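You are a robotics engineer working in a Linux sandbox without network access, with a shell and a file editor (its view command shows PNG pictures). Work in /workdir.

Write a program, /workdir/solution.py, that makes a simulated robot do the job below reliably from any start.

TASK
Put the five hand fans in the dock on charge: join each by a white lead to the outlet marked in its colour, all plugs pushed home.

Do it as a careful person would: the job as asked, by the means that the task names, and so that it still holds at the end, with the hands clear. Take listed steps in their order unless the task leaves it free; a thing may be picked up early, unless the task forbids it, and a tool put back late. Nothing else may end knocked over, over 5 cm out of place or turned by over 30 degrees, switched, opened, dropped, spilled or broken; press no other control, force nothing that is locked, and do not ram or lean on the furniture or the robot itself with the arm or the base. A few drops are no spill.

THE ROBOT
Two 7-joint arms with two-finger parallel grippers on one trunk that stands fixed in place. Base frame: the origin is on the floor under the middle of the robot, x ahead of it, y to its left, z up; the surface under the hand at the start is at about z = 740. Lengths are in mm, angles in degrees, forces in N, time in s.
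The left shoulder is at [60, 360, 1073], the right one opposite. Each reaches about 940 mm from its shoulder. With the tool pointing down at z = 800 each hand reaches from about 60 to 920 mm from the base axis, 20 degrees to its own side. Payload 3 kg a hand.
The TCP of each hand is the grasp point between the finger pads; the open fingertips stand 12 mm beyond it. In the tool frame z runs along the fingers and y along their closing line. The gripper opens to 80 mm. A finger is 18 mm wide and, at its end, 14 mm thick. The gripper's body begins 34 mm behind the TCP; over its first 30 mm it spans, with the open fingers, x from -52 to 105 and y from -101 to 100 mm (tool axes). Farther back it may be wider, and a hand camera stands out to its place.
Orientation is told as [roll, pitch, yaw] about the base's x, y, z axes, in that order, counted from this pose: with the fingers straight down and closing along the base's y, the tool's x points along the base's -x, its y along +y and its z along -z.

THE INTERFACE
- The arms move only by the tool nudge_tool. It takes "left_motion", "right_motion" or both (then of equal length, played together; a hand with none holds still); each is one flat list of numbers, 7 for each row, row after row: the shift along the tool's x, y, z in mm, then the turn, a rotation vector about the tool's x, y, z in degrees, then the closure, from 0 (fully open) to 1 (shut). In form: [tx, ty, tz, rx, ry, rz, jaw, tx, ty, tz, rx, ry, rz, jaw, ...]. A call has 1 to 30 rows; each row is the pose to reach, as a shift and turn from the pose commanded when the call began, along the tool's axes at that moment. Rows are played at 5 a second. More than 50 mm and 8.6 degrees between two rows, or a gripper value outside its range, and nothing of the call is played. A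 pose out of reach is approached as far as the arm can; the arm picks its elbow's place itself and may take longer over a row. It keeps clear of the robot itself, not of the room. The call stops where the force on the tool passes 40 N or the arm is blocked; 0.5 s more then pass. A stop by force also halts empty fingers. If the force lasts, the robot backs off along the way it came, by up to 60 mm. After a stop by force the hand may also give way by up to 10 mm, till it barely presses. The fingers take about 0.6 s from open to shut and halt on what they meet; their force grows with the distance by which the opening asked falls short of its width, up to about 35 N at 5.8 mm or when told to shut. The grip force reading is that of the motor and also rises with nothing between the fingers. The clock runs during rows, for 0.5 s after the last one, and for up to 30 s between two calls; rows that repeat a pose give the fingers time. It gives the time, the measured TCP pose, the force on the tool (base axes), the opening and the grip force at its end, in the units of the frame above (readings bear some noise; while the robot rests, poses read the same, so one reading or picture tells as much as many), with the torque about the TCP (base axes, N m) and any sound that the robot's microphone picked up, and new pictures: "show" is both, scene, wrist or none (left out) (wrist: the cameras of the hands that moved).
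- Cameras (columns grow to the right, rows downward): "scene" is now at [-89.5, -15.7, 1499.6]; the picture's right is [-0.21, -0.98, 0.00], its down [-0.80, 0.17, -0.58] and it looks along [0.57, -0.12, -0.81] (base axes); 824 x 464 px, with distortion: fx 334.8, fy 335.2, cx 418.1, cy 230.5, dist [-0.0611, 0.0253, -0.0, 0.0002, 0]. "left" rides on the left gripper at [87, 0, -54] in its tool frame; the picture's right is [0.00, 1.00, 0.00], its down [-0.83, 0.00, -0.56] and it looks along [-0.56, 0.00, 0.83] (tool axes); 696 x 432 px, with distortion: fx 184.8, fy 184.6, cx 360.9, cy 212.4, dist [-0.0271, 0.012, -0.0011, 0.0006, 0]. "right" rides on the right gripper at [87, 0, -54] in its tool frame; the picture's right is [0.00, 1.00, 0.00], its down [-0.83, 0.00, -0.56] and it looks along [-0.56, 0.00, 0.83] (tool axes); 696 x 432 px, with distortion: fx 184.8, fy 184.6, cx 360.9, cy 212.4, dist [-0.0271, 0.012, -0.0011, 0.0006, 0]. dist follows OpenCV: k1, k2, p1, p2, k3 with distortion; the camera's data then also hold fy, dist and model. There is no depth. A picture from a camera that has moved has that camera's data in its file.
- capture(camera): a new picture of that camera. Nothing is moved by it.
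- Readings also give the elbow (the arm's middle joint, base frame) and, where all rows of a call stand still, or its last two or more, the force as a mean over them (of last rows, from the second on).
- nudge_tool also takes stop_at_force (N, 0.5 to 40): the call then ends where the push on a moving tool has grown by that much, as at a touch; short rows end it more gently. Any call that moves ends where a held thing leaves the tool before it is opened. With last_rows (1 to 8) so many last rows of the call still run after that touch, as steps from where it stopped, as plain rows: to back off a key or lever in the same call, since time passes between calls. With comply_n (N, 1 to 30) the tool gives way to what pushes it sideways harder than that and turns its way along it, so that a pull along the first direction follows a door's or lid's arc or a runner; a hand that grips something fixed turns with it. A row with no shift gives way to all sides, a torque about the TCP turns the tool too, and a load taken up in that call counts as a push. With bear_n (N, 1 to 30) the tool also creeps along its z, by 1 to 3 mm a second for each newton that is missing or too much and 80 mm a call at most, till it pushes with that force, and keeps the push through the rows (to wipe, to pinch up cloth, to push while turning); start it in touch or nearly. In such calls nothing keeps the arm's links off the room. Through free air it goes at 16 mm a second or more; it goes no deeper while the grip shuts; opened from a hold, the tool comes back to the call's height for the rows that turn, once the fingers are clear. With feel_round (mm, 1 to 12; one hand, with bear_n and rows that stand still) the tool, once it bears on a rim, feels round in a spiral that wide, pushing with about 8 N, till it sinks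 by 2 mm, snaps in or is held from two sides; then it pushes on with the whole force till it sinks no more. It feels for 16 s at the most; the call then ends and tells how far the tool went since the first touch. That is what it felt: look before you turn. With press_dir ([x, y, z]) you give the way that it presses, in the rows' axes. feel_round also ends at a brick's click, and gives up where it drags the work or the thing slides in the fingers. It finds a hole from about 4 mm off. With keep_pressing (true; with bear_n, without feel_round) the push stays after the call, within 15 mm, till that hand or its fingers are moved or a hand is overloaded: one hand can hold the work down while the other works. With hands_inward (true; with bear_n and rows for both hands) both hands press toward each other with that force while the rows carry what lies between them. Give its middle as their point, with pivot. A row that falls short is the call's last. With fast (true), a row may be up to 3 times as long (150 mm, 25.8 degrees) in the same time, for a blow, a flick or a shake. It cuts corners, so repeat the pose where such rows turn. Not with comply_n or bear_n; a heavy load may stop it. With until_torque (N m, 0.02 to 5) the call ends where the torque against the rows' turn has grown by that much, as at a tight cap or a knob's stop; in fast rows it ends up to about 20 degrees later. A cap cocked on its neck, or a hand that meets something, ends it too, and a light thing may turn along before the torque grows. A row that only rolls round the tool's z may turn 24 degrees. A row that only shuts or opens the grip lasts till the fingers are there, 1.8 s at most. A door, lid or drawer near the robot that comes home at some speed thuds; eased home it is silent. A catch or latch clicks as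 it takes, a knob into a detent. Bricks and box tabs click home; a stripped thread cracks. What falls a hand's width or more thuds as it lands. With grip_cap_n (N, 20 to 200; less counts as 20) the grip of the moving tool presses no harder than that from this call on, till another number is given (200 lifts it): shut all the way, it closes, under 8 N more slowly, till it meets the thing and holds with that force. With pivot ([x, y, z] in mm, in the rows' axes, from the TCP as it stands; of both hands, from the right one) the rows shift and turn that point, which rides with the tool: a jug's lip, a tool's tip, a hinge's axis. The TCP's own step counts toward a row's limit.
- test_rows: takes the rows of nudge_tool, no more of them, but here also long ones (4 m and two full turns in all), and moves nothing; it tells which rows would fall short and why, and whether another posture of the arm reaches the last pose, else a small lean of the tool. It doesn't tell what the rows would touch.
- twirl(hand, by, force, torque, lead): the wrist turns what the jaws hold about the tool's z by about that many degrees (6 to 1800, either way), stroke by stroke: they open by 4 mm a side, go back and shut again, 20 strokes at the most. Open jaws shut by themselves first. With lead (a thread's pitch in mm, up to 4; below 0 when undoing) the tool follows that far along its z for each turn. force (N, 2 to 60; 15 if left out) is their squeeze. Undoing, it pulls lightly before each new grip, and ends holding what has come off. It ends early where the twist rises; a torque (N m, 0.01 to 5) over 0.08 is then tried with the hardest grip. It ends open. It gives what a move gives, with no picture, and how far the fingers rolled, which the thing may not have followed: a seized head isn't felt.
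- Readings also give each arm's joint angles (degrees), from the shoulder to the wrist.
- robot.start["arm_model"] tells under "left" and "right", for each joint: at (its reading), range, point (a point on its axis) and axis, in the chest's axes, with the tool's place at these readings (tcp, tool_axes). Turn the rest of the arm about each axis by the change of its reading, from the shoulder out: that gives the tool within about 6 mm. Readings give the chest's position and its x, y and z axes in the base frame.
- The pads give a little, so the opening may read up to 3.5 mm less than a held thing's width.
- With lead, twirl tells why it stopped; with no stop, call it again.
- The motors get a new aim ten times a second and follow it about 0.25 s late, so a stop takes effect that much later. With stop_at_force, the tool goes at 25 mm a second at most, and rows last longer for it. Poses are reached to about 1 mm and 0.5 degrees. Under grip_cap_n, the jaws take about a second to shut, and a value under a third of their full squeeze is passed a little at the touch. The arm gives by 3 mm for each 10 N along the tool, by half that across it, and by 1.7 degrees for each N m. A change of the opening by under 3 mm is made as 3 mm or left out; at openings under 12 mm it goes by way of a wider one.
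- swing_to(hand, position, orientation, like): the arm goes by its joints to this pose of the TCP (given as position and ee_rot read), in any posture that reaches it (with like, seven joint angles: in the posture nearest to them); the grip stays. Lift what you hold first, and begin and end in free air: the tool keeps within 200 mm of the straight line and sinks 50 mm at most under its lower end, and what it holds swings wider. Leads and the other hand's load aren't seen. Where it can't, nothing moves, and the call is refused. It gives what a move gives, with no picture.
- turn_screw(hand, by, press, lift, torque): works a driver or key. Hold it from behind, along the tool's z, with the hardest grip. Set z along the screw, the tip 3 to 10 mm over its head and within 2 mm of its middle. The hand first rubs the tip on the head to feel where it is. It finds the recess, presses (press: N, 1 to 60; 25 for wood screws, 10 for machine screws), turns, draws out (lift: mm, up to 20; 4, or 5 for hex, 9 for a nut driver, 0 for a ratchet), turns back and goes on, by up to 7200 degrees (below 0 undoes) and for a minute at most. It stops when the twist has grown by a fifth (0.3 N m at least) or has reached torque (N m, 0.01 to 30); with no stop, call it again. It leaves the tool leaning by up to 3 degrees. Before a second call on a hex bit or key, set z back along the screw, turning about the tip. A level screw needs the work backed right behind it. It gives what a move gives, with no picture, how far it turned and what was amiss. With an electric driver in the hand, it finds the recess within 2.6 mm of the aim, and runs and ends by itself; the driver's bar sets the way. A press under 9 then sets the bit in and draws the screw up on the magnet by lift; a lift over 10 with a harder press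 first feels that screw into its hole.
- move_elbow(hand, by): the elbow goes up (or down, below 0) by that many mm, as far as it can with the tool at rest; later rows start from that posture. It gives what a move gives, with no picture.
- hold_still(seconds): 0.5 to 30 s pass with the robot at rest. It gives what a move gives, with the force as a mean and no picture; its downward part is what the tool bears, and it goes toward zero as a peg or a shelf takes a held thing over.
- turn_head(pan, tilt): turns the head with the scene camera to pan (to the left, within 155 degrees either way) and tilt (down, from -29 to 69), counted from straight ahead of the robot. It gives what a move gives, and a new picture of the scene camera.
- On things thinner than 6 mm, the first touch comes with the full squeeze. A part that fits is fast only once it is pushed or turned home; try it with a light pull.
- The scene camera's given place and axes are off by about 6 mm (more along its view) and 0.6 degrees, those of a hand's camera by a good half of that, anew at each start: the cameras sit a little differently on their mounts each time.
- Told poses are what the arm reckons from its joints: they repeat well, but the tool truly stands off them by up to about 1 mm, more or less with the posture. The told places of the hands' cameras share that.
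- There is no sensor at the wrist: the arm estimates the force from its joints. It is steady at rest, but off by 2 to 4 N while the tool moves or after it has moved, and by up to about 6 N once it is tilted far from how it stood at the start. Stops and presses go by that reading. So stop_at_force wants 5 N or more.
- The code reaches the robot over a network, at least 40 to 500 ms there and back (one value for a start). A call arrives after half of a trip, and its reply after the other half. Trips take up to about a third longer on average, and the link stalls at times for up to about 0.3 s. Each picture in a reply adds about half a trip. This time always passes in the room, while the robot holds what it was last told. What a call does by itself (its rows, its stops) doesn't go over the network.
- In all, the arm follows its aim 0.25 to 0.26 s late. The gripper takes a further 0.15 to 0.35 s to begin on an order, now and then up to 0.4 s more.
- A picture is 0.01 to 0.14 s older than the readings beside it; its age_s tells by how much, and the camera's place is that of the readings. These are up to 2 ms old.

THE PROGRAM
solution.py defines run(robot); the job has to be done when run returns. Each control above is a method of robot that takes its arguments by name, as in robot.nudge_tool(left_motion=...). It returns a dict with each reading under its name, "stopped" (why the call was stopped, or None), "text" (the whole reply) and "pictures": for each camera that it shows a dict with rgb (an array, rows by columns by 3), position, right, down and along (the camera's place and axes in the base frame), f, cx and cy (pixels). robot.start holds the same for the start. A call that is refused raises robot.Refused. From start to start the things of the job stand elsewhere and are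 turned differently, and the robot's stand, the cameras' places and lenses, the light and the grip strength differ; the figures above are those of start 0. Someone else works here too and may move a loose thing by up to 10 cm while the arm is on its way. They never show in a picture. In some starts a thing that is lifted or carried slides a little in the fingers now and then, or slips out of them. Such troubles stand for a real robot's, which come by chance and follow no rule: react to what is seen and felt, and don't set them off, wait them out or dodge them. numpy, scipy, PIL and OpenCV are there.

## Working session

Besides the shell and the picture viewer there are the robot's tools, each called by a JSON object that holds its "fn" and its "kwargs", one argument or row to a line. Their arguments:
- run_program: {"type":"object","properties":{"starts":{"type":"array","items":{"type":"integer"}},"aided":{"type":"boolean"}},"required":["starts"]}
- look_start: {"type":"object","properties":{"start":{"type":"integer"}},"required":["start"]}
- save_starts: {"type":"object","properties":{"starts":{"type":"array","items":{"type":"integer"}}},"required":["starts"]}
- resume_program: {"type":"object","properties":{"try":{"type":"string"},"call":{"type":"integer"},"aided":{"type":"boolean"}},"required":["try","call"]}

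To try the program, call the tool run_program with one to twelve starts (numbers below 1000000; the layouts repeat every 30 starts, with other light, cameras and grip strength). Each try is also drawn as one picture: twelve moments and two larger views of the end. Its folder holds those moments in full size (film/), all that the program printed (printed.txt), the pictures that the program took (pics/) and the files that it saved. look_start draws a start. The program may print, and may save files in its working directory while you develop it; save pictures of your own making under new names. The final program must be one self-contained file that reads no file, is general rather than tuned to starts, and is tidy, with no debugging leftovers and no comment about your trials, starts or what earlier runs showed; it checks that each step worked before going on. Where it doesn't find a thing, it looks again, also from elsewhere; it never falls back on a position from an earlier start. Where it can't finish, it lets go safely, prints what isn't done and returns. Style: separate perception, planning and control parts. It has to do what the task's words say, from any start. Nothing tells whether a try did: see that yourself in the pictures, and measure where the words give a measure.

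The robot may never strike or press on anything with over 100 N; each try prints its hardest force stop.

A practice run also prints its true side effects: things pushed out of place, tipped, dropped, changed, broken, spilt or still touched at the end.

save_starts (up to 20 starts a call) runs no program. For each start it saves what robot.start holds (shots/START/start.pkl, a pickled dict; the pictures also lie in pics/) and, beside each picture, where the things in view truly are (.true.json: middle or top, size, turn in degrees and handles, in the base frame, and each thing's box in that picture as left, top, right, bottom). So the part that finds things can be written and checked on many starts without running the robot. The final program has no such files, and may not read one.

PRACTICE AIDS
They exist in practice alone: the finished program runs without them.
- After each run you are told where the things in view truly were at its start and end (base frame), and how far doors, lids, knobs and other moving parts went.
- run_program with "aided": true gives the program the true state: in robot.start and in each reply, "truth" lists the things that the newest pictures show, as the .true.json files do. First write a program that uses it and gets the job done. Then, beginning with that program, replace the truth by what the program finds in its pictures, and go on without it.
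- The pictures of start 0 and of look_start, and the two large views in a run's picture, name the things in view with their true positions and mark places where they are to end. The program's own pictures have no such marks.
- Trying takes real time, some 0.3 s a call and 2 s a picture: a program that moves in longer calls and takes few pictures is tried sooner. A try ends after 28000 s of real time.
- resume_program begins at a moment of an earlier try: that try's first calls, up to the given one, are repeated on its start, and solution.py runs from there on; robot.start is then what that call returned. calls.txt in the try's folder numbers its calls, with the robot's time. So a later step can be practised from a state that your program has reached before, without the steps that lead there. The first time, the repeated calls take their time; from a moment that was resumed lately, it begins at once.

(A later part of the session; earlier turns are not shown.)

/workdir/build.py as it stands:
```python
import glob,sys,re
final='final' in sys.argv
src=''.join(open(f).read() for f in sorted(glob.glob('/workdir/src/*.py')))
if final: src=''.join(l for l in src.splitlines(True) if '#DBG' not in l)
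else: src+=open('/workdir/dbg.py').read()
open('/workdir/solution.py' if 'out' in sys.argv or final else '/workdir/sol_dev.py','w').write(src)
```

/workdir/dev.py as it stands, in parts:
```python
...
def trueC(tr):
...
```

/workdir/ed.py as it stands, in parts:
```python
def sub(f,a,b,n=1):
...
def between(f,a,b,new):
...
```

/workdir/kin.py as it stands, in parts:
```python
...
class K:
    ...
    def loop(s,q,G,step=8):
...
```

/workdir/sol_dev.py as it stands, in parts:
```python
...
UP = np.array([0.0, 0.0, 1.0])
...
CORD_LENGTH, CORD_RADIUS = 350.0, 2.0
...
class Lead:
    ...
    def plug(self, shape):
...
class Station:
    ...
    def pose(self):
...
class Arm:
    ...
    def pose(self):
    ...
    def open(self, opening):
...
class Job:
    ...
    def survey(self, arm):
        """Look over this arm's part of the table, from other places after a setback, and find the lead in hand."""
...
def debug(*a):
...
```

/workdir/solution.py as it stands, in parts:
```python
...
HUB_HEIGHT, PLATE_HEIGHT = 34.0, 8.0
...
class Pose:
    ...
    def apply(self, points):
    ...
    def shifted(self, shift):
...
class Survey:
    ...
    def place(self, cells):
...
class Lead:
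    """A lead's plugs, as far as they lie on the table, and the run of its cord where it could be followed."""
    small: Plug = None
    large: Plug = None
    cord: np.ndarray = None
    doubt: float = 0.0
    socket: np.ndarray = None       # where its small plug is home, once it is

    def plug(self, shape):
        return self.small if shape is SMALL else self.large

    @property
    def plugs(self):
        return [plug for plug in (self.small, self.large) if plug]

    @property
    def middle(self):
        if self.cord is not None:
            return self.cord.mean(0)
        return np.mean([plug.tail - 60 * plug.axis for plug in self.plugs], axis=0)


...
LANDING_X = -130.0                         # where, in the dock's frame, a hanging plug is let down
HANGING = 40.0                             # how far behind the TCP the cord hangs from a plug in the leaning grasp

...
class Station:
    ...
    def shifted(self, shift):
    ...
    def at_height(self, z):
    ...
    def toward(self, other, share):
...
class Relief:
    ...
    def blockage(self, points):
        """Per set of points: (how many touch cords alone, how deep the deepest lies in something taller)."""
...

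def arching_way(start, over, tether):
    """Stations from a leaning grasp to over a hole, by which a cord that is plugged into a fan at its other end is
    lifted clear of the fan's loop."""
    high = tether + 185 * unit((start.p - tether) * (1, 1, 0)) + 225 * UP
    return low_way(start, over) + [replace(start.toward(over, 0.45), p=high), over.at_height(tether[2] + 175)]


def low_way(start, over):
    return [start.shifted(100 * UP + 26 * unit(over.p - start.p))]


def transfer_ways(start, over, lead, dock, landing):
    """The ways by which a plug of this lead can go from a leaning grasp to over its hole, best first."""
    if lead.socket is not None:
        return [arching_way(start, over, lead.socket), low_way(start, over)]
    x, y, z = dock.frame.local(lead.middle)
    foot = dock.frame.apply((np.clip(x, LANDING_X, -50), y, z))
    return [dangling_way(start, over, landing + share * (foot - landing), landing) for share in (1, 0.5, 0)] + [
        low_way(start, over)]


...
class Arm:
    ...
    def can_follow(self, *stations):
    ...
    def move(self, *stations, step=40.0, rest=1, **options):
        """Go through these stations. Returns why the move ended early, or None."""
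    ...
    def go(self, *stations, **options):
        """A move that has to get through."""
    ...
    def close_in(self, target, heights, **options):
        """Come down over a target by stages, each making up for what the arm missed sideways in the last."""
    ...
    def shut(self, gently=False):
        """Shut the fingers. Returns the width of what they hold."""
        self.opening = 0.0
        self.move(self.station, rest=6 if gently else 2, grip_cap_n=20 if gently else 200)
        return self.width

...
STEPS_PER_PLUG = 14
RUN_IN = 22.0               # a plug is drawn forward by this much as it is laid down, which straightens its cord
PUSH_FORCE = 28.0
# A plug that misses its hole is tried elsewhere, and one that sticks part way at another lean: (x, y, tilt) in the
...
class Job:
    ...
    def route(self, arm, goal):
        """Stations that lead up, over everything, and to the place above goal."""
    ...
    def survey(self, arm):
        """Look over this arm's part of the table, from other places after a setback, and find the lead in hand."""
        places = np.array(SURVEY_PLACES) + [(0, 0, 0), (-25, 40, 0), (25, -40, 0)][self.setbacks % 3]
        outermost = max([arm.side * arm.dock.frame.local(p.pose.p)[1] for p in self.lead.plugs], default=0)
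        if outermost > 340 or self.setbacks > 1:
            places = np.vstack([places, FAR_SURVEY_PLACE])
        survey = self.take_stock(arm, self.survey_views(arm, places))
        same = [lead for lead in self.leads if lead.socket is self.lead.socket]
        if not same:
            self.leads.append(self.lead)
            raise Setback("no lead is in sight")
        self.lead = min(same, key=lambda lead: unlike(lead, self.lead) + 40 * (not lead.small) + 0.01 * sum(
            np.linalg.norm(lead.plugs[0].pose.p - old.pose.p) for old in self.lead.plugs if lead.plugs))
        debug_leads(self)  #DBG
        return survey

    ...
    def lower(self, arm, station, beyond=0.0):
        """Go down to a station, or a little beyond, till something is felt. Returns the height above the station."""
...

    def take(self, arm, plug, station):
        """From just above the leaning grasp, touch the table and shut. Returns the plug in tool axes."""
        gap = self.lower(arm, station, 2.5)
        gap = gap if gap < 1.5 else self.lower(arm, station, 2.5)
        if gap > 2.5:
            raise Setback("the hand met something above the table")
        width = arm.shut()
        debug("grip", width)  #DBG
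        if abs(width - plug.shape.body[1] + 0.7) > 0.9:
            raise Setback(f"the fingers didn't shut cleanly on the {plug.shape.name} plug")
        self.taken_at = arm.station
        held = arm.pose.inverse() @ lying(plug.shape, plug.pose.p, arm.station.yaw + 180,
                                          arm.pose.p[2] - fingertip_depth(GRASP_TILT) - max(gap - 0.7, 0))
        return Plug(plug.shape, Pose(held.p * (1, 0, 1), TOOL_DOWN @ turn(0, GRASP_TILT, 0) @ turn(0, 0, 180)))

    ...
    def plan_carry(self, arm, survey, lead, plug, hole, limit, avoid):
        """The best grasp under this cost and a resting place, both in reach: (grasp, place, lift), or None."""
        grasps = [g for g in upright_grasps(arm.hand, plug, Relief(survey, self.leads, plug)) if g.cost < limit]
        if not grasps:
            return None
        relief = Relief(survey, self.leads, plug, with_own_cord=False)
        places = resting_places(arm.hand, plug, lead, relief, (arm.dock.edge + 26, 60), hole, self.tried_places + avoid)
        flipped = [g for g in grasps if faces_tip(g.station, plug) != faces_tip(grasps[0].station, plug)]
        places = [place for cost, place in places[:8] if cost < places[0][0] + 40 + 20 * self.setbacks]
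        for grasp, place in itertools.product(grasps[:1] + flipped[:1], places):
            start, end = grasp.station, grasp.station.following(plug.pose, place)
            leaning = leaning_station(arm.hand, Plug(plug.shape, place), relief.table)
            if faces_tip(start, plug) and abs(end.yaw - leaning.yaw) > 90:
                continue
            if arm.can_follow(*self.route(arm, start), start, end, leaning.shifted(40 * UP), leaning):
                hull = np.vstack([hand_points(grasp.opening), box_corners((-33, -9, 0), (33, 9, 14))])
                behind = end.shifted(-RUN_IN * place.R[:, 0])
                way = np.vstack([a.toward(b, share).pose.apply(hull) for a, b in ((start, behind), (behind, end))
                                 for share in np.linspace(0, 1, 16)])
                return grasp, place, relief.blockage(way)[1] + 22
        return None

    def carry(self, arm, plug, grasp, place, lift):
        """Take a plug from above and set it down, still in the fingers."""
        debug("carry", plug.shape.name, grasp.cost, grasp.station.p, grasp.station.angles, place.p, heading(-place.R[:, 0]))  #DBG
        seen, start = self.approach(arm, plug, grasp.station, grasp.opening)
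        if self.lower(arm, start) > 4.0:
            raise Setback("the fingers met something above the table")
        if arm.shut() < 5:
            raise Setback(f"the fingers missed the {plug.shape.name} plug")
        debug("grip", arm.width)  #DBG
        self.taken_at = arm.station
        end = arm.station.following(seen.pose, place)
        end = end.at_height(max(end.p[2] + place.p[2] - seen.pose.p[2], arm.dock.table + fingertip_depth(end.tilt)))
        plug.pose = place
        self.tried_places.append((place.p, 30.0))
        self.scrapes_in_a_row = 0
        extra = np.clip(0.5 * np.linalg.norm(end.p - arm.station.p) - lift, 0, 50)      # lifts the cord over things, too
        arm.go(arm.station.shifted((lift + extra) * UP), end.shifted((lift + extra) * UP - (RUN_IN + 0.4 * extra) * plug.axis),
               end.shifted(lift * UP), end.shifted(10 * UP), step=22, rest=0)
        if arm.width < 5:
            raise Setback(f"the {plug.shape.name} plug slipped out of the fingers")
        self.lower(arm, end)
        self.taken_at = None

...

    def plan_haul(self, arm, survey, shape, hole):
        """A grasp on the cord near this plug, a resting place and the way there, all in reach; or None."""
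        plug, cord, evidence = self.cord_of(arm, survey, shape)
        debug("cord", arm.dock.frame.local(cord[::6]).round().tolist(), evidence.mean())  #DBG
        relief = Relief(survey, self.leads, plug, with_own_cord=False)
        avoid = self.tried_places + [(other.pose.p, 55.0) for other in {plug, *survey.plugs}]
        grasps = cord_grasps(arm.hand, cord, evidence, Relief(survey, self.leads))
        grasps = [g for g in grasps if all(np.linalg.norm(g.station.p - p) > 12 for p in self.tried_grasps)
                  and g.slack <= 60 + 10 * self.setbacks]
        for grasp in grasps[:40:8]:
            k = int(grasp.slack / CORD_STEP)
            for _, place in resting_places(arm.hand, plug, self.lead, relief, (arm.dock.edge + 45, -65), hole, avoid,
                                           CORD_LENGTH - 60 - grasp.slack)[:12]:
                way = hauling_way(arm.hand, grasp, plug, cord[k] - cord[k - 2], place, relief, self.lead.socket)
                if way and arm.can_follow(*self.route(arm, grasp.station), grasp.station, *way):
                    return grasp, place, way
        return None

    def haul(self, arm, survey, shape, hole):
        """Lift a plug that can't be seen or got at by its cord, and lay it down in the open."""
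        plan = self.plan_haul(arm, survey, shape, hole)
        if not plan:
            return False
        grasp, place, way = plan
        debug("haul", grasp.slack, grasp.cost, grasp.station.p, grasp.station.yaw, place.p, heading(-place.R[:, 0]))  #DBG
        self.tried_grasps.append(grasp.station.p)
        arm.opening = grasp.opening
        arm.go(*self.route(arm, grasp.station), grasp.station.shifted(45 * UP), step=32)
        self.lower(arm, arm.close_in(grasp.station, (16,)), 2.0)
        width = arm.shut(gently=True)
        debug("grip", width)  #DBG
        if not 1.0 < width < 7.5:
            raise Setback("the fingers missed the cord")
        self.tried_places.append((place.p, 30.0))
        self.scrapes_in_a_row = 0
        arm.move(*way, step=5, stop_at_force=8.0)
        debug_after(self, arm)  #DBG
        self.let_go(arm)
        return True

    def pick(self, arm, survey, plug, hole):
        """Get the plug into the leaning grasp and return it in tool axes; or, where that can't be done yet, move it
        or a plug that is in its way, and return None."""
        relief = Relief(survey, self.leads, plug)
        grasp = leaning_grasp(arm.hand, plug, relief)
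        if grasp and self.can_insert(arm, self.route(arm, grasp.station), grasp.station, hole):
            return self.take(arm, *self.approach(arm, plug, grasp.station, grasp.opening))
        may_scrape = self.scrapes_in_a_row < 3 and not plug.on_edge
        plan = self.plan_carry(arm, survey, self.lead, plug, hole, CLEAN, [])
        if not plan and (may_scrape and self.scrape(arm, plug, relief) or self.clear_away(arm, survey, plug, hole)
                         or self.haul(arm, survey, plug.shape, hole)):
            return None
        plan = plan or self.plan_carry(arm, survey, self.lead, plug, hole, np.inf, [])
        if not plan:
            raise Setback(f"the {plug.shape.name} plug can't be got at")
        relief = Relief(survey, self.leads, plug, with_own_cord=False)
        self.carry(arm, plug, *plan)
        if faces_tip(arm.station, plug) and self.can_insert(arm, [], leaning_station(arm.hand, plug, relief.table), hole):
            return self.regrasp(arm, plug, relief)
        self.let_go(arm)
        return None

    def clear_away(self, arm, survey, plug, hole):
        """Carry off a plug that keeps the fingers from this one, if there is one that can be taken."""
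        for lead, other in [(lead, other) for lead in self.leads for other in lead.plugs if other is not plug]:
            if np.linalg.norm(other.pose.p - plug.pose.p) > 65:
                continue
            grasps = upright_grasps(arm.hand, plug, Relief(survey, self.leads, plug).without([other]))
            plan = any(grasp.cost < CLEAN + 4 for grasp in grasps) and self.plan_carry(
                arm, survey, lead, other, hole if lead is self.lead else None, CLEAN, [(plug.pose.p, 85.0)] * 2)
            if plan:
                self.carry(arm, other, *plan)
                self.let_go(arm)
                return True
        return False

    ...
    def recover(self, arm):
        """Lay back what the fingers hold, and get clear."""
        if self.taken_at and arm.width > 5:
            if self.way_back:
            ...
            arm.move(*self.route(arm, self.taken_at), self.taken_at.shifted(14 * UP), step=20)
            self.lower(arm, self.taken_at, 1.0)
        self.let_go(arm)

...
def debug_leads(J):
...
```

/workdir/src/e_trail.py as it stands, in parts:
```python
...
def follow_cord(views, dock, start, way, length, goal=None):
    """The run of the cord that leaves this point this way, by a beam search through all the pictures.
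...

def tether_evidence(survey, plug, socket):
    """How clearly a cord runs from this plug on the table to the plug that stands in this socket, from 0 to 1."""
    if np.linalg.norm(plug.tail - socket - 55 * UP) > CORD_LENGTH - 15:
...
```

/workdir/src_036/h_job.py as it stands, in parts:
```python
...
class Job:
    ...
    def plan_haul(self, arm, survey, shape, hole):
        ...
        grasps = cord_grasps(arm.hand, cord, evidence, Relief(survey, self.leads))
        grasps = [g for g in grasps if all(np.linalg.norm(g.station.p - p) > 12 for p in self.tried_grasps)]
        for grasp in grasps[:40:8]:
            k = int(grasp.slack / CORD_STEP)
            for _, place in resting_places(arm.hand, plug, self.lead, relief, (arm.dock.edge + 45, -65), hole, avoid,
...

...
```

```bash
cd /workdir && cp -r src src_040 && cat ed.py && cat > e5.py <<'E'
from ed import *
between('e_trail','def tether_evidence(','@@END@@','') if False else None
s=open('src/e_trail.py').read()
s=s[:s.index('def tether_evidence(')]+'''def follow_tether(survey, plug, socket):
    return follow_cord(survey.pictures, survey.dock, plug.tail, -plug.axis, CORD_LENGTH - 25, socket + 55 * UP)


def tether_evidence(survey, plug, socket):
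    """How clearly a cord runs from this plug on the table to the plug that stands in this socket, from 0 to 1."""
    if np.linalg.norm(plug.tail - socket - 55 * UP) > CORD_LENGTH - 15:
        return 0.0
    _, evidence = follow_tether(survey, plug, socket)
    return (evidence.mean() + evidence[:40].mean()) / 2


def find_lane(survey, plug, socket):
    """A point toward which the cord from this socket can be lifted without catching under a fan's loop: where it
    passes the loops, if it lies low there, or else its plug."""
    cord, evidence = follow_tether(survey, plug, socket)
    local = survey.dock.frame.local(cord)
    k = np.argmax(local[:, 0] > 12)
    debug("  lane", local[k], evidence[:k + 1].mean())  #DBG
    return cord[k] if k and local[k, 2] < 15 and evidence[:k + 1].mean() > 0.5 else plug.pose.p
'''
open('src/e_trail.py','w').write(s)
E
sed -i '2d' e5.py; cat ed.py
```

```text
def sub(f,a,b,n=1):
    f='/workdir/src/'+f+'.py'; s=open(f).read(); assert s.count(a)>=1,(f,a[:60]); open(f,'w').write(s.replace(a,b) if n==0 else s.replace(a,b,n))
def between(f,a,b,new):
    f='/workdir/src/'+f+'.py'; s=open(f).read(); i=s.index(a); j=s.index(b,i) if b else len(s); open(f,'w').write(s[:i]+new+s[j:])
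def sub(f,a,b,n=1):
    f='/workdir/src/'+f+'.py'; s=open(f).read(); assert s.count(a)>=1,(f,a[:60]); open(f,'w').write(s.replace(a,b) if n==0 else s.replace(a,b,n))
def between(f,a,b,new):
    f='/workdir/src/'+f+'.py'; s=open(f).read(); i=s.index(a); j=s.index(b,i) if b else len(s); open(f,'w').write(s[:i]+new+s[j:])
```

```bash
cd /workdir && cat > e5.py <<'E'
from ed import *
between('e_trail','def tether_evidence(',None,'''def follow_tether(survey, plug, socket):
    return follow_cord(survey.pictures, survey.dock, plug.tail, -plug.axis, CORD_LENGTH - 25, socket + 55 * UP)


def tether_evidence(survey, plug, socket):
    """How clearly a cord runs from this plug on the table to the plug that stands in this socket, from 0 to 1."""
    if np.linalg.norm(plug.tail - socket - 55 * UP) > CORD_LENGTH - 15:
        return 0.0
    _, evidence = follow_tether(survey, plug, socket)
    return (evidence.mean() + evidence[:40].mean()) / 2


def find_lane(survey, plug, socket):
    """The y, in the dock's frame, toward which a plugged cord can be lifted without catching under a fan's loop:
    the side on which it passes the loops if it lies low there, else that of its free plug."""
    cord, evidence = follow_tether(survey, plug, socket)
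    cord, row = survey.dock.frame.local(cord), survey.dock.frame.local(socket)[1]
    k = np.argmax(cord[:, 0] > 12)
    debug("  lane", cord[k], evidence[:k + 1].mean())  #DBG
    if k and cord[k, 2] < 15 and evidence[:k + 1].mean() > 0.5:
        return row + 1.5 * (cord[k, 1] - row)
    return cord[0, 1]
''')
sub('e_table','''    socket: np.ndarray = None       # where its small plug is home, once it is
''','''    socket: np.ndarray = None       # where its small plug is home, once it is
    lane: float = 0.0               # from then on, the y in the dock's frame over which its cord can be lifted
''')
between('f_plan','def arching_way(','def low_way(','''def over_lane(dock, socket, lane, height, span):
    """The point over a lane, this high over the table, that is span away from the plug that stands in a socket."""
    x, row, z = dock.frame.local(socket)
    aside, rise = np.clip(lane - row, -130, 130), height - HUB_HEIGHT - z - 33
    return dock.frame.apply((x - np.sqrt(span ** 2 - aside ** 2 - rise ** 2), row + aside, height - HUB_HEIGHT))


def into_lane(dock, lead, start):
    """The station, if one is needed, that takes a lifted plug round to its lane while its cord is still slack."""
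    astray = abs(dock.frame.local(start.p)[1] - lead.lane) > 35
    return [replace(start, p=over_lane(dock, lead.socket, lead.lane, 125, 210))] * int(astray)


def arching_way(start, over, lead, dock):
    """Stations from a leaning grasp to over a hole, by which a cord that is plugged into a fan at its other end is
    lifted clear of the fan's loop."""
    high = replace(start.toward(over, 0.45), p=over_lane(dock, lead.socket, lead.lane, 265, 266))
    return low_way(start, over) + into_lane(dock, lead, start) + [high, over.at_height(lead.socket[2] + 175)]


def carrying_way(start, end, axis, lift, lead, dock):
    """Stations by which a plug is taken to where it lies along this axis, with its cord lifted over things."""
    last = [end.shifted(lift * UP), end.shifted(10 * UP)]
    if lead.socket is None:
        extra = np.clip(0.5 * np.linalg.norm(end.p - start.p) - lift, 0, 50)
        return [start.shifted((lift + extra) * UP),
                end.shifted((lift + extra) * UP - (RUN_IN + 0.4 * extra) * axis)] + last
    taut = [replace(station, p=over_lane(dock, lead.socket, lane, 190, 275))
            for station, lane in ((start, lead.lane), (end, dock.frame.local(end.p)[1]))]
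    return [start.shifted(lift * UP)] + into_lane(dock, lead, start) + taut + last


''')
sub('f_plan','[arching_way(start, over, lead.socket), low_way(start, over)]','[arching_way(start, over, lead, dock), low_way(start, over)]')
sub('h_job','''RUN_IN = 22.0               # a plug is drawn forward by this much as it is laid down, which straightens its cord
''','')
sub('f_plan','''HANGING = 40.0 ''','''RUN_IN = 22.0                              # a plug is drawn forward as it is laid down, which straightens its cord
HANGING = 40.0 ''')
sub('h_job','''    def take(self, arm, plug, station):''','''    def touch_down(self, arm, station, beyond=0.0):
        """Go down till something is felt, and lift the fingers just enough to open or shut without scraping."""
        self.lower(arm, station, beyond)
        arm.move(arm.station.shifted(0.8 * UP), rest=0)

    def take(self, arm, plug, station):''')
between('h_job','            if arm.can_follow(*self.route(arm, start), start, end, leaning.shifted(40 * UP), leaning):','                hull = np.vstack','''            way = carrying_way(start, end, place.R[:, 0], 30, lead, arm.dock)
            if arm.can_follow(*self.route(arm, start), start, *way, leaning.shifted(40 * UP), leaning):
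''')
sub('h_job','''                way = np.vstack([a.toward(b, share).pose.apply(hull) for a, b in ((start, behind), (behind, end))
                                 for share in np.linspace(0, 1, 16)])
                return grasp, place, relief.blockage(way)[1] + 22''','''                swept = np.vstack([a.toward(b, share).pose.apply(hull) for a, b in ((start, behind), (behind, end))
                                   for share in np.linspace(0, 1, 16)])
                return grasp, place, relief.blockage(swept)[1] + 22''')
sub('h_job','def carry(self, arm, plug, grasp, place, lift):','def carry(self, arm, lead, plug, grasp, place, lift):')
sub('h_job','self.carry(arm, plug, *plan)','self.carry(arm, self.lead, plug, *plan)')
sub('h_job','self.carry(arm, other, *plan)','self.carry(arm, lead, other, *plan)')
between('h_job','        extra = np.clip(0.5 * np.linalg.norm(end.p - arm.station.p)','        if arm.width < 5:','''        arm.go(*carrying_way(arm.station, end, plug.axis, lift, lead, arm.dock), step=22, rest=0)
        lead.lane = arm.dock.frame.local(place.p)[1]
''')
sub('h_job','''        self.lower(arm, end)
        self.taken_at = None''','''        self.touch_down(arm, end)
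        self.taken_at = None''')
sub('h_job','self.lower(arm, arm.close_in(grasp.station, (16,)), 2.0)','self.touch_down(arm, arm.close_in(grasp.station, (16,)), 2.0)')
sub('h_job','self.lower(arm, self.taken_at, 1.0)','self.touch_down(arm, self.taken_at, 1.0)')
# lanes after each survey
sub('h_job','''        debug_leads(self)  #DBG
''','''        for lead in self.leads:
            if lead.socket is not None and lead.large:
                lead.lane = find_lane(survey, lead.large, lead.socket)
        debug_leads(self)  #DBG
''')
# longer slack as a last resort
sub('h_job','def plan_haul(self, arm, survey, shape, hole):','def plan_haul(self, arm, survey, shape, hole):')
sub('h_job','''        grasps = [g for g in grasps if all(np.linalg.norm(g.station.p - p) > 12 for p in self.tried_grasps)
                  and g.slack <= 60 + 10 * self.setbacks]
        for grasp in grasps[:40:8]:''','''        grasps = [g for g in grasps if all(np.linalg.norm(g.station.p - p) > 12 for p in self.tried_grasps)]
        near = [g for g in grasps if g.slack <= 60 + 10 * self.setbacks]
        for grasp in near[:40:8] or [g for g in grasps if g.slack <= 100][:40:8]:''')
sub('g_ctl','''        self.move(self.station, rest=6 if gently else 2, grip_cap_n=20 if gently else 200)
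        return self.width''','''        for _ in range(2):
            if not self.move(self.station, rest=6 if gently else 2, grip_cap_n=20 if gently else 200):
                break
        return self.width''')
E
python3 e5.py && python3 build.py out && python3 -c "import ast;ast.parse(open('solution.py').read())"; nproc
```

```text
2
```

{"fn": "run_program", "kwargs": {
  "starts": [10,11,14,16,17,19],
  "aided": true
}}

```text
start 10: the program ran to its end; ended at 1416 s after 803 calls; force stops 0; side effects: none; picture: runs/041_start10/film.png
truly, at the start (base frame, mm): white lead middle [519.0, 273.0, 742.0]; large plug middle [477.0, 171.0, 744.0], turned 168.0 degrees; small plug middle [514.0, 162.0, 744.0], turned 168.0 degrees; white lead middle [414.0, 269.0, 742.0]; large plug middle [398.0, 159.0, 744.0], turned -178.0 degrees; small plug middle [436.0, 160.0, 744.0], turned -178.0 degrees; white lead middle [430.0, -151.0, 742.0]; large plug middle [416.0, -67.0, 744.0], turned 12.0 degrees; small plug middle [453.0, -59.0, 744.0], turned 12.0 degrees; white lead middle [508.0, -365.0, 743.0]; large plug middle [485.0, -265.0, 745.0], turned -6.0 degrees; small plug middle [515.0, -249.0, 744.0], turned 3.0 degrees; white lead middle [452.0, -328.0, 742.0]; large plug middle [398.0, -230.0, 744.0], turned 21.0 degrees; small plug middle [432.0, -220.0, 744.0], turned 17.0 degrees; orange hand fan middle [647.0, -280.0, 769.0], turned -90.0 degrees
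truly, at the end (base frame, mm): white lead middle [569.0, 107.0, 816.0]; large plug middle [520.0, -15.0, 788.0], turned 90.0 degrees; small plug middle [638.0, 160.0, 794.0], turned 91.0 degrees; white lead middle [584.0, 88.0, 803.0]; large plug middle [519.0, 30.0, 788.0], turned 90.0 degrees; small plug middle [637.0, 50.0, 794.0], turned 91.0 degrees; white lead middle [585.0, -66.0, 799.0]; large plug middle [521.0, -60.0, 788.0], turned -89.0 degrees; small plug middle [637.0, -60.0, 794.0], turned 88.0 degrees; white lead middle [606.0, -204.0, 805.0]; large plug middle [521.0, -105.0, 788.0], turned -90.0 degrees; small plug middle [637.0, -280.0, 794.0], turned 90.0 degrees; white lead middle [590.0, -208.0, 798.0]; large plug middle [519.0, -150.0, 788.0], turned 90.0 degrees; small plug middle [636.0, -170.0, 794.0], turned 89.0 degrees
seated 10 setbacks 2

start 11: the program ran to its end; ended at 2164 s after 1320 calls; force stops 1, the hardest at 40 N; side effects: none; picture: runs/041_start11/film.png
truly, at the start (base frame, mm): white lead middle [548.0, 311.0, 742.0]; large plug middle [523.0, 202.0, 744.0], turned -178.0 degrees; small plug middle [561.0, 202.0, 744.0], turned -178.0 degrees; white lead middle [445.0, 406.0, 742.0]; large plug middle [479.0, 300.0, 744.0], turned -152.0 degrees; small plug middle [513.0, 318.0, 744.0], turned -152.0 degrees; white lead middle [455.0, 22.0, 742.0]; large plug middle [441.0, 132.0, 744.0], turned -2.0 degrees; small plug middle [479.0, 131.0, 744.0], turned -2.0 degrees; white lead middle [528.0, -257.0, 742.0]; large plug middle [529.0, -146.0, 744.0], turned -9.0 degrees; small plug middle [566.0, -152.0, 744.0], turned -11.0 degrees; white lead middle [483.0, -325.0, 743.0];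 large plug middle [447.0, -215.0, 744.0], turned 12.0 degrees; small plug middle [473.0, -221.0, 744.0], turned 19.0 degrees; yellow hand fan middle [697.0, 260.0, 769.0], turned -90.0 degrees
truly, at the end (base frame, mm): white lead middle [658.0, 182.0, 812.0]; large plug middle [570.0, 85.0, 788.0], turned -90.0 degrees; small plug middle [687.0, 258.0, 795.0], turned 91.0 degrees; white lead middle [642.0, 187.0, 797.0]; large plug middle [570.0, 130.0, 788.0], turned 90.0 degrees; small plug middle [688.0, 150.0, 794.0], turned 90.0 degrees; white lead middle [648.0, -18.0, 810.0]; large plug middle [570.0, 40.0, 788.0], turned 88.0 degrees; small plug middle [687.0, 40.0, 794.0], turned 89.0 degrees; white lead middle [623.0, -128.0, 813.0]; large plug middle [570.0, -5.0, 788.0], turned 90.0 degrees; small plug middle [686.0, -179.0, 794.0], turned 89.0 degrees; white lead middle [644.0, -107.0, 799.0]; large plug middle [570.0, -50.0, 788.0], turned 89.0 degrees; small plug middle [687.0, -69.0, 794.0], turned 88.0 degrees
seated 10 setbacks 12

start 14: the program ran to its end; ended at 997 s after 634 calls; force stops 0; side effects: none; picture: runs/041_start14/film.png
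truly, at the start (base frame, mm): white lead middle [501.0, 303.0, 742.0]; large plug middle [490.0, 192.0, 744.0], turned -175.0 degrees; small plug middle [528.0, 195.0, 744.0], turned -175.0 degrees; white lead middle [433.0, 287.0, 742.0]; large plug middle [387.0, 186.0, 744.0], turned 165.0 degrees; small plug middle [424.0, 176.0, 744.0], turned 165.0 degrees; white lead middle [413.0, -44.0, 742.0]; large plug middle [384.0, 63.0, 744.0], turned 5.0 degrees; small plug middle [422.0, 67.0, 744.0], turned 5.0 degrees; white lead middle [513.0, -295.0, 742.0]; large plug middle [481.0, -191.0, 744.0], turned 13.0 degrees; small plug middle [518.0, -182.0, 744.0], turned 13.0 degrees; white lead middle [440.0, -382.0, 742.0]; large plug middle [389.0, -283.0, 744.0], turned 17.0 degrees; small plug middle [426.0, -271.0, 744.0], turned 17.0 degrees; yellow hand fan middle [647.0, 210.0, 769.0], turned -90.0 degrees
truly, at the end (base frame, mm): white lead middle [603.0, 134.0, 805.0]; large plug middle [520.0, 35.0, 788.0], turned -91.0 degrees; small plug middle [638.0, 210.0, 794.0], turned 92.0 degrees; white lead middle [588.0, 138.0, 797.0]; large plug middle [519.0, 80.0, 788.0], turned 91.0 degrees; small plug middle [638.0, 100.0, 794.0], turned 91.0 degrees; white lead middle [607.0, -66.0, 810.0]; large plug middle [520.0, -10.0, 788.0], turned 90.0 degrees; small plug middle [637.0, -10.0, 794.0], turned 88.0 degrees; white lead middle [568.0, -181.0, 817.0]; large plug middle [520.0, -55.0, 788.0], turned 90.0 degrees; small plug middle [637.0, -230.0, 794.0], turned 89.0 degrees; white lead middle [588.0, -157.0, 798.0]; large plug middle [519.0, -100.0, 788.0], turned 89.0 degrees; small plug middle [636.0, -120.0, 794.0], turned 90.0 degrees
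seated 10 setbacks 1

start 16: the program ran to its end; ended at 2216 s after 1328 calls; force stops 0; side effects: none; picture: runs/041_start16/film.png
truly, at the start (base frame, mm): white lead middle [564.0, 319.0, 742.0]; large plug middle [541.0, 210.0, 744.0], turned 178.0 degrees; small plug middle [579.0, 209.0, 744.0], turned 178.0 degrees; white lead middle [488.0, 363.0, 742.0]; large plug middle [435.0, 266.0, 744.0], turned 161.0 degrees; small plug middle [471.0, 253.0, 744.0], turned 161.0 degrees; white lead middle [457.0, -67.0, 742.0]; large plug middle [430.0, 40.0, 744.0], turned 4.0 degrees; small plug middle [468.0, 43.0, 744.0], turned 4.0 degrees; white lead middle [530.0, -262.0, 742.0]; large plug middle [528.0, -151.0, 744.0], turned -9.0 degrees; small plug middle [565.0, -156.0, 744.0], turned -9.0 degrees; white lead middle [473.0, -325.0, 742.0]; large plug middle [452.0, -216.0, 744.0], turned 1.0 degrees; small plug middle [490.0, -215.0, 744.0], turned 1.0 degrees; yellow hand fan middle [697.0, 260.0, 769.0], turned -90.0 degrees
truly, at the end (base frame, mm): white lead middle [564.0, 319.0, 742.0]; large plug middle [541.0, 210.0, 744.0], turned 178.0 degrees; small plug middle [579.0, 209.0, 744.0], turned 178.0 degrees; white lead middle [641.0, 187.0, 797.0]; large plug middle [570.0, 130.0, 788.0], turned 91.0 degrees; small plug middle [687.0, 149.0, 794.0], turned 91.0 degrees; white lead middle [659.0, -17.0, 809.0]; large plug middle [570.0, 40.0, 788.0], turned 89.0 degrees; small plug middle [688.0, 40.0, 794.0], turned 89.0 degrees; white lead middle [624.0, -109.0, 804.0]; large plug middle [570.0, -5.0, 788.0], turned 89.0 degrees; small plug middle [683.0, -138.0, 799.0], turned 64.0 degrees; white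 lead middle [653.0, -40.0, 804.0]; large plug middle [570.0, -50.0, 788.0], turned -90.0 degrees; small plug middle [687.0, -70.0, 794.0], turned 90.0 degrees
seated 7 setbacks 18

start 17: the program ran to its end; ended at 4020 s after 2344 calls; force stops 1, the hardest at 40 N; side effects: charging green fan tipped; picture: runs/041_start17/film.png
truly, at the start (base frame, mm): white lead middle [374.0, 352.0, 743.0]; large plug middle [375.0, 243.0, 744.0], turned -175.0 degrees; small plug middle [413.0, 247.0, 744.0], turned -168.0 degrees; white lead middle [320.0, 382.0, 743.0]; large plug middle [285.0, 277.0, 744.0], turned 171.0 degrees; small plug middle [322.0, 271.0, 744.0], turned 172.0 degrees; white lead middle [311.0, -64.0, 742.0]; large plug middle [301.0, 47.0, 744.0], turned -4.0 degrees; small plug middle [339.0, 44.0, 744.0], turned -4.0 degrees; white lead middle [413.0, -299.0, 742.0]; large plug middle [390.0, -190.0, 744.0], turned 2.0 degrees; small plug middle [428.0, -189.0, 744.0], turned 2.0 degrees; white lead middle [335.0, -277.0, 742.0]; large plug middle [320.0, -167.0, 744.0], turned -2.0 degrees; small plug middle [358.0, -168.0, 744.0], turned -2.0 degrees; yellow hand fan middle [547.0, 260.0, 769.0], turned -90.0 degrees
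truly, at the end (base frame, mm): white lead middle [467.0, 199.0, 804.0]; large plug middle [420.0, 85.0, 788.0], turned 91.0 degrees; small plug middle [537.0, 260.0, 794.0], turned 91.0 degrees; white lead middle [500.0, 187.0, 793.0]; large plug middle [420.0, 130.0, 788.0], turned 90.0 degrees; small plug middle [537.0, 150.0, 794.0], turned 91.0 degrees; white lead middle [496.0, -99.0, 820.0]; large plug middle [420.0, -5.0, 788.0], turned -89.0 degrees; small plug middle [536.0, -180.0, 794.0], turned -88.0 degrees; white lead middle [334.0, 74.0, 747.0]; large plug middle [264.0, -87.0, 744.0], turned 142.0 degrees; small plug middle [278.0, 231.0, 747.0], turned 60.0 degrees; white lead middle [471.0, -10.0, 811.0]; large plug middle [420.0, 40.0, 788.0], turned -89.0 degrees; small plug middle [458.0, 31.0, 779.0], turned 141.0 degrees; yellow hand fan middle [546.0, 260.0, 769.0], turned -90.0 degrees
seated 8 setbacks 27

start 19: the program ran to its end; ended at 1461 s after 895 calls; force stops 0; side effects: none; picture: runs/041_start19/film.png
truly, at the start (base frame, mm): white lead middle [533.0, 326.0, 742.0]; large plug middle [531.0, 216.0, 744.0], turned -171.0 degrees; small plug middle [568.0, 221.0, 744.0], turned -171.0 degrees; white lead middle [450.0, 249.0, 742.0]; large plug middle [438.0, 139.0, 744.0], turned -177.0 degrees; small plug middle [476.0, 141.0, 744.0], turned -177.0 degrees; white lead middle [477.0, -132.0, 742.0]; large plug middle [446.0, -51.0, 744.0], turned 21.0 degrees; small plug middle [482.0, -37.0, 744.0], turned 21.0 degrees; white lead middle [513.0, -336.0, 742.0]; large plug middle [528.0, -226.0, 744.0], turned -18.0 degrees; small plug middle [565.0, -237.0, 744.0], turned -18.0 degrees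; white lead middle [434.0, -312.0, 742.0]; large plug middle [445.0, -201.0, 745.0], turned -16.0 degrees; small plug middle [482.0, -211.0, 744.0], turned -16.0 degrees; orange hand fan middle [697.0, -230.0, 769.0], turned -90.0 degrees
truly, at the end (base frame, mm): white lead middle [649.0, 135.0, 804.0]; large plug middle [570.0, 35.0, 788.0], turned -90.0 degrees; small plug middle [687.0, 210.0, 794.0], turned 91.0 degrees; white lead middle [664.0, 59.0, 807.0]; large plug middle [570.0, 80.0, 788.0], turned -89.0 degrees; small plug middle [687.0, 99.0, 794.0], turned 90.0 degrees; white lead middle [652.0, -62.0, 806.0]; large plug middle [570.0, -10.0, 788.0], turned 89.0 degrees; small plug middle [688.0, -9.0, 794.0], turned 89.0 degrees; white lead middle [616.0, -176.0, 812.0]; large plug middle [570.0, -55.0, 788.0], turned 90.0 degrees; small plug middle [687.0, -229.0, 794.0], turned 88.0 degrees; white lead middle [640.0, -157.0, 799.0]; large plug middle [569.0, -100.0, 788.0], turned 89.0 degrees; small plug middle [687.0, -119.0, 794.0], turned 89.0 degrees
seated 10 setbacks 3
```

```bash
cd /workdir; for s in 10 11 14 19 16; do echo == $s; python3 lg.py 041_start$s 0 5000 110 | grep -E "SETBACK|FAN|haul|40 N|pop|thud"; done
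```

```text
== 10
78 FAN 2 -168.0
418 FAN 1 -168.0
574 FAN 3 -168.0
620 SETBACK the right arm didn't get through.
800 FAN 0 -168.0
837 haul 20.0 13.05 [523.3 200.1 752.4] -77.34 [418 165 744.1] 75.0
849 SETBACK the fingers missed the cord.
889 haul 65.0 20.56 [533.8 243.7 752.4] -78.18 [418 165 744.1] 75.0
1134 FAN 4 -168.0
1172 haul 50.0 16.03 [520.6 -317 752.1] 76.61 [426.9 -268.5 743.8] -75.0
== 11
71 FAN 2 -168.0
129 ! stopped in row 1  at 40 N (the reading
246 FAN 1 -168.0
473 FAN 3 -168.0
492 haul 10.0 4.9 [482.1 -248.6 751.9] -70.12 [466.6 -154.4 743.7] -75.0
720 FAN 0 -168.0
925 SETBACK the small plug didn't go into its hole.
972 SETBACK the fingers didn't shut cleanly on the small plug.
1048 SETBACK the small plug isn't in sight.
1100 haul 20.0 13.66 [440.8 339.3 766.6] -60.35 [457.5 250.6 743.7] -90.0
1151 SETBACK the small plug isn't in sight.
1198 SETBACK the small plug isn't in sight.
1253 haul 20.0 3.17 [462.3 234 757.7] -83.63 [448.3 355.4 744.3] -90.0
1323 SETBACK the fingers didn't shut cleanly on the small plug.
1364 SETBACK the fingers didn't shut cleanly on the small plug.
1405 SETBACK the fingers didn't shut cleanly on the small plug.
1425 haul 10.0 3.76 [428.3 261.8 752.5] 62.94 [448.4 400.4 744.3] -105.0
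1519 SETBACK the fingers didn't shut cleanly on the small plug.
1522 FAN 4 -168.0
1792 FAN 0 -168.0
1848 SETBACK the fingers didn't shut cleanly on the small plug.
1890 SETBACK the fingers didn't shut cleanly on the small plug.
1934 SETBACK the fingers didn't shut cleanly on the small plug.
1955 haul 10.0 3.95 [456.7 451.3 752.5] 72.26 [488.4 400.3 744.3] 45.0
== 14
69 FAN 2 -168.0
232 FAN 1 -168.0
376 FAN 3 -168.0
536 FAN 0 -168.0
571 haul 35.0 7.7 [523.3 249.2 752 ] -85.11 [427.4 199.9 743.8] 75.0
582 SETBACK the fingers missed the cord.
615 haul 50.0 9.2 [521.5 264.3 752 ] -84.78 [427.4 199.9 743.8] 75.0
768 FAN 4 -168.0
== 19
70 FAN 2 -168.0
426 FAN 1 -168.0
466 ! heard: thud | stopped in row 8 (left hand): the held thing left the tool; the commanded pose is now the meas
482 SETBACK the small plug slipped out of the fingers.
499 haul 15.0 2.61 [471.9 165.7 752.4] 80.5 [486.8 79.6 744.2] 90.0
634 SETBACK the small plug didn't go into its hole.
816 FAN 3 -168.0
962 FAN 0 -168.0
998 haul 45.0 5.45 [575.5 293.9 752.4] -72.51 [477 214.6 744.2] 75.0
1153 FAN 4 -168.0
1373 SETBACK the large plug didn't go into its hole.
== 16
76 FAN 2 -168.0
354 FAN 1 -168.0
566 FAN 3 -168.0
605 SETBACK the hand met something above the table.
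692 SETBACK the small plug didn't go into its hole.
1366 FAN 0 -168.0
1405 SETBACK the small plug can't be got at.
1442 SETBACK the small plug can't be got at.
1481 SETBACK the small plug can't be got at.
1535 SETBACK the small plug can't be got at.
1588 SETBACK the small plug can't be got at.
1640 SETBACK the small plug can't be got at.
1644 FAN 4 -168.0
1874 SETBACK The small plug of fan 5 from the left has come out.
1909 FAN 0 -168.0
1958 SETBACK the small plug can't be got at.
1995 SETBACK the small plug can't be got at.
2035 SETBACK the small plug can't be got at.
2089 SETBACK the small plug can't be got at.
2141 SETBACK the small plug can't be got at.
2193 SETBACK the small plug can't be got at.
2215 SETBACK Not done: the small plug for fan 1 from the left isn't home.
2215 SETBACK Not done: the small plug for fan 5 from the left isn't home.
2215 SETBACK Not done: the large plug for fan 1 from the left isn't home.
```

```bash
cd /workdir && python3 lg.py 041_start16 566 1410 125 | grep -v -E "^[0-9]+ (after|tether|scene|survey|aim|close)" | cut -c1-125 | head -120
```

```text
566 FAN 3 -168.0
586 leads *[-80,-254 -118,-255 d8c] [9,168 -28,169 d13c] [-5,-195 -42,-189 d22c]
604 down 2.85 [-2.4 -1.1 4 ]
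605 down 2.95 [-0.6 -0.6 3.4]
605 SETBACK the hand met something above the table.
624 leads *[-80,-254 -119,-255 d9c] [9,168 -28,169 d9c] [-5,-195 -42,-190 d21c]
641 grip 12.3
641 transfer 0 4 [-130 -142.9 -34 ]
674 push [0.4 0.7 -0.5] [-1.8 -0.6 2.1] False 12.3
681 push [3.9 0.1 -2.7] [-0.8 -0.9 2.3] False 12.0
687 push [4.7 0.5 -5.3] [6.6 -0.1 25.8] False 12.0
690 push [1.2 0.4 -11.1] [-0.8 -0.1 4.6] False 12.0
692 SETBACK the small plug didn't go into its hole.
702 down 8.3 [-0.7 0.1 4.5]
724 ! right hand out of reach, approached as far as the arm can: row 4 (row 4: the arm is stretched; short by 17.0 mm and 0.0
724 leads [9,168 -28,169 d9c] [-5,-196 -42,-190 d89] *[-79,-260 -104,-187 d117]
724 carry small 1.95 [494.4 -215.9 756.3] [-127.8 15 0 ] [428.6 -199.8 743.7] -90.0
748 grip 6.7
753 down 3.24 [0.5 0.9 -1.2]
759 caged 88 None
783 ! right hand out of reach, approached as far as the arm can: row 4 (row 4: the arm is stretched; short by 16.0 mm and 0.0
783 leads [9,168 -28,169 d10c] [-5,-195 -42,-190 d91] *[-123,-241 -104,-187 d61c]
783 carry small 0.0 [446.7 -201.2 756.4] [-129.1 0 0 ] [448.6 -109.7 743.7] -60.0
806 grip 6.7
812 down 2.76 [-1.6 0.4 2.9]
817 caged 96 None
840 ! right hand out of reach, approached as far as the arm can: row 4 (row 4: the arm is stretched; short by 16.0 mm and 0.0
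840 leads [9,168 -28,169 d10c] [-5,-195 -42,-190 d22c] *[-91,-156 -106,-185 d114]
840 carry small 1.95 [477.8 -121 756.3] [-105.7 -15 0 ] [478.6 -49.7 743.7] -90.0
861 grip 7.0
865 down 3.24 [-0.7 -1.2 1.2]
870 caged 104 None
882 ! right hand out of reach, approached as far as the arm can: row 7 (row 7: the arm is stretched; short by 13.0 mm and 2.0
894 leads [-5,-196 -42,-190 d16c] [9,167 -29,169 d9c] *[-76,-95 -113,-183 d96]
894 carry small 0.75 [491.3 -59.8 754.4] [-122.1 0 0 ] [438.6 -19.8 743.7] -105.0
918 grip 6.7
923 down 2.46 [0.2 -0.7 2.7]
928 caged 112 s[445 -18 747.] h64 r90 p-0 s0.84 e[-0.8 1.1 -0.1] tilt86
941 ! right hand out of reach, approached as far as the arm can: row 6 (row 6: the arm is stretched; short by 12.0 mm and 2.0
953 leads [9,168 -29,169 d13c] [-5,-195 -42,-190 d21c] *[-100,-79 -115,-182 d104]
953 carry small 0.0 [469.6 -38.9 754.4] [36.1 0 0 ] [438.6 25.2 743.7] -105.0
974 grip 6.7
980 down 3.66 [-1.8 1.9 1.2]
990 ! right hand out of reach, approached as far as the arm can: row 5 (row 5: the arm is stretched; short by 12.0 mm and 2.0
1002 leads [-5,-195 -42,-190 d17c] [9,168 -28,169 d11c] *[-104,-38 -123,-174 d113]
1002 carry small 0.0 [466.5 1.3 754.4] [42.4 0 0 ] [438.6 55.2 743.7] -105.0
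1024 grip 6.7
1029 down 3.16 [-0.6 0.7 0.5]
1039 ! right hand out of reach, approached as far as the arm can: row 5 (row 5: the arm is stretched; short by 12.0 mm and 2.
1051 leads [9,168 -29,169 d10c] [-5,-196 -42,-190 d16c] *[-124,7 -130,-173 d102]
1051 carry small 0.0 [445.9 47.8 754.4] [42.7 0 0 ] [438.6 115.2 743.7] -105.0
1074 grip 6.7
1080 down 1.56 [-1.1 -0.5 3.7]
1090 ! right hand out of reach, approached as far as the arm can: row 5 (row 5: the arm is stretched; short by 11.0 mm and 2.
1102 leads [8,168 -29,169 d9c] [-5,-196 -42,-190 d17c] *[-135,70 -133,-172 d97]
1102 carry small 0.0 [435.3 110.3 754.4] [31.3 0 0 ] [438.6 175.2 743.7] -105.0
1126 grip 6.7
1132 down 3.46 [-0.5 1.3 0.8]
1142 ! right hand out of reach, approached as far as the arm can: row 5 (row 5: the arm is stretched; short by 12.0 mm and 2.
1154 leads [9,168 -28,169 d10c] [-5,-195 -42,-190 d17c] *[-134,128 -132,-172 d32c]
1154 carry small 0.0 [436.4 168.8 754.4] [36 0 0.] [438.6 235.2 743.7] -75.0
1178 grip 6.7
1184 down 2.96 [-2.4 -0.6 0.6]
1209 ! left hand out of reach, approached as far as the arm can: row 5 (row 5: the arm is stretched; short by 15.0 mm and 0.0
1209 leads [9,169 -28,170 d8c] [-4,-194 -41,-189 d20c] *[-129,186 -128,-161 d7c]
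1209 carry small 0.0 [440.2 227.7 756.8] [-63.7 0 0 ] [427.7 205.7 744.3] -60.0
1229 grip 12.3
1233 down 3.25 [-2.8 -3.6 1.1]
1238 caged 155 s[427 206 745.] h122 r0 p-0 s0.67 e[0.3 0.3 5.2] tilt63
1243 grip 12.3
1243 transfer 3 4 [-130 -143.1 -34 ]
1263 push [-0.1 -0.4 -1 ] [-2.7 -0.8 3.4] False 12.3
1271 push [0 -0.9 -4 ] [-2.9 -0.8 3.6] False 12.3
1275 push [0.5 -0.4 -4.3] [-5.6 0.6 4.3] False 12.3
1280 push [0.7 -0.5 -7.4] [-5.4 3.5 23.9] True 12.3
1304 lane [15.8 -91.8 20.8] 0.9
1304 leads [9,168 -28,169 d12c] [-5,-195 -42,-191 d21c] *[- -104,-176 d25]
1304 carry large 0.0 [465.9 -136.4 753.1] [38.5 0 0 ] [468.6 -139.7 744.4] 15.0
1323 grip 16.2
1337 caged 164 l[465 -140 744.] h-158 r0 p0 s0.75 e[0.2 -0.2 0.6] tilt90
1343 grip 16.2
1343 transfer 0 2 [-130 -107 -34.]
1362 push [-0.4 0.1 -8.9] [-2.7 -2.1 1.8] True 16.2
1366 FAN 0 -168.0
1386 leads [-4,-195 -41,-189 d19c] *[9,169 -28,170 d7c]
1405 cord [[11.0, 194.0, -30.0], [12.0, 224.0, -30.0], [12.0, 254.0, -31.0], [14.0, 284.0, -31.0], [17.0, 314.0, -31.0]] 0.94
1405 SETBACK the small plug can't be got at.
```

```bash
cd /workdir && python3 lg.py 041_start16 586 1240 200 | grep -E "^[0-9]+ (survey|close)" | cut -c1-200 | head -24; grep -E "^\[6[3-9][0-9]\]" runs/041_start16/log.txt | grep -E "held|hole|aim|close" | cut -c1-150; python3 vv.py 041_start16 4 0.46 - 73 74 75 76 77 83 87 88 95 96 111 112
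```

```text
586 survey 7 v67 6 plugs; 
598 close 72 s[490 -214 744.] h91 r0 p-0 s0.85 e[-0.7 -0 -0.2] tilt90
624 survey 8 v73 6 plugs; 
634 close 78 s[490 -214 744.] h91 r0 p-0 s0.86 e[-0.7 -0 -0.2] tilt90
724 survey 9 v81 6 plugs; s[491 -220 747.] h52 r90 p-0 s0.54 tilt83
741 close 87 s[491 -220 747.] h52 r90 p-0 s0.54 e[-0.3 2 -0.2] tilt83
783 survey 10 v89 6 plugs; s[447 -201 749.] h51 r81 p-5 s0.65 tilt80
799 close 95 s[447 -201 749.] h50 r81 p-5 s0.50 e[-0.9 0.7 -0.2] tilt80
840 survey 11 v97 6 plugs; s[479 -116 747.] h74 r90 p-0 s0.61 tilt79
854 close 103 s[479 -116 747.] h75 r90 p-0 s0.66 e[0.1 2 -0.3] tilt79
894 survey 12 v105 6 plugs; s[494 -56 747.] h58 r90 p-0 s0.81 tilt86
912 close 111 s[492 -58 747.] h58 r90 p-0 s0.72 e[2.6 0 0.5] tilt86
953 survey 13 v113 6 plugs; s[470 -39 747.] h36 r90 p-0 s0.71 tilt86
968 close 119 s[470 -39 747.] h36 r90 p-0 s0.79 e[0.5 1 -0 ] tilt86
1002 survey 14 v120 6 plugs; l[447 -134 749.] h-142 r90 p0 s0.74 tilt90 / s[467 1 747.] h42 r90 p0 s0.63 tilt90
1017 close 126 s[467 1 747.] h43 r90 p0 s0.57 e[-0 0 0.2] tilt90
1051 survey 15 v127 6 plugs; s[446 48 747.] h43 r90 p0 s0.70 tilt89
1068 close 133 s[446 48 747.] h44 r90 p0 s0.63 e[-0.7 0 0.5] tilt89
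1102 survey 16 v134 6 plugs; s[435 110 747.] h31 r90 p-0 s0.72 tilt88
1120 close 140 s[435 110 747.] h32 r90 p-0 s0.80 e[-0.5 0 0.6] tilt88
1154 survey 17 v141 6 plugs; s[436 169 747.] h36 r90 p-0 s0.59 tilt83
1172 close 147 s[437 168 747.] h38 r90 p-0 s0.73 e[-0.7 1 -0.2] tilt83
1209 survey 18 v148 6 plugs; s[440 228 749.] h116 r4 p-27 s0.86 tilt63
1223 close 154 s[441 226 748.] h116 r4 p-27 s0.94 e[-0.2 -0.1 2.2] tilt63
[634] close 78 s[ 490. -214.  744.] h91 r0 p-0 s0.86 e[-0.7 -0.  -0.2] tilt90
[664] held 79 s[687. -69. 871.] h100 r81 p-89 s0.53 e[-0.2 -0.1  0.5] tilt2
[664] held change [-0.4 -0.1 -0. ] [ 0.  -0.  -0.6] 12.3
[664] hole 0.0
[670] aim (0.0, 0.0, 0.0) [0.8 0.6 3.1]
[677] aim (-1.4, 0.0, -8.0) [1.8 0.9 3.1]
[692] SETBACK Trying again: the small plug didn't go into its hole.
```

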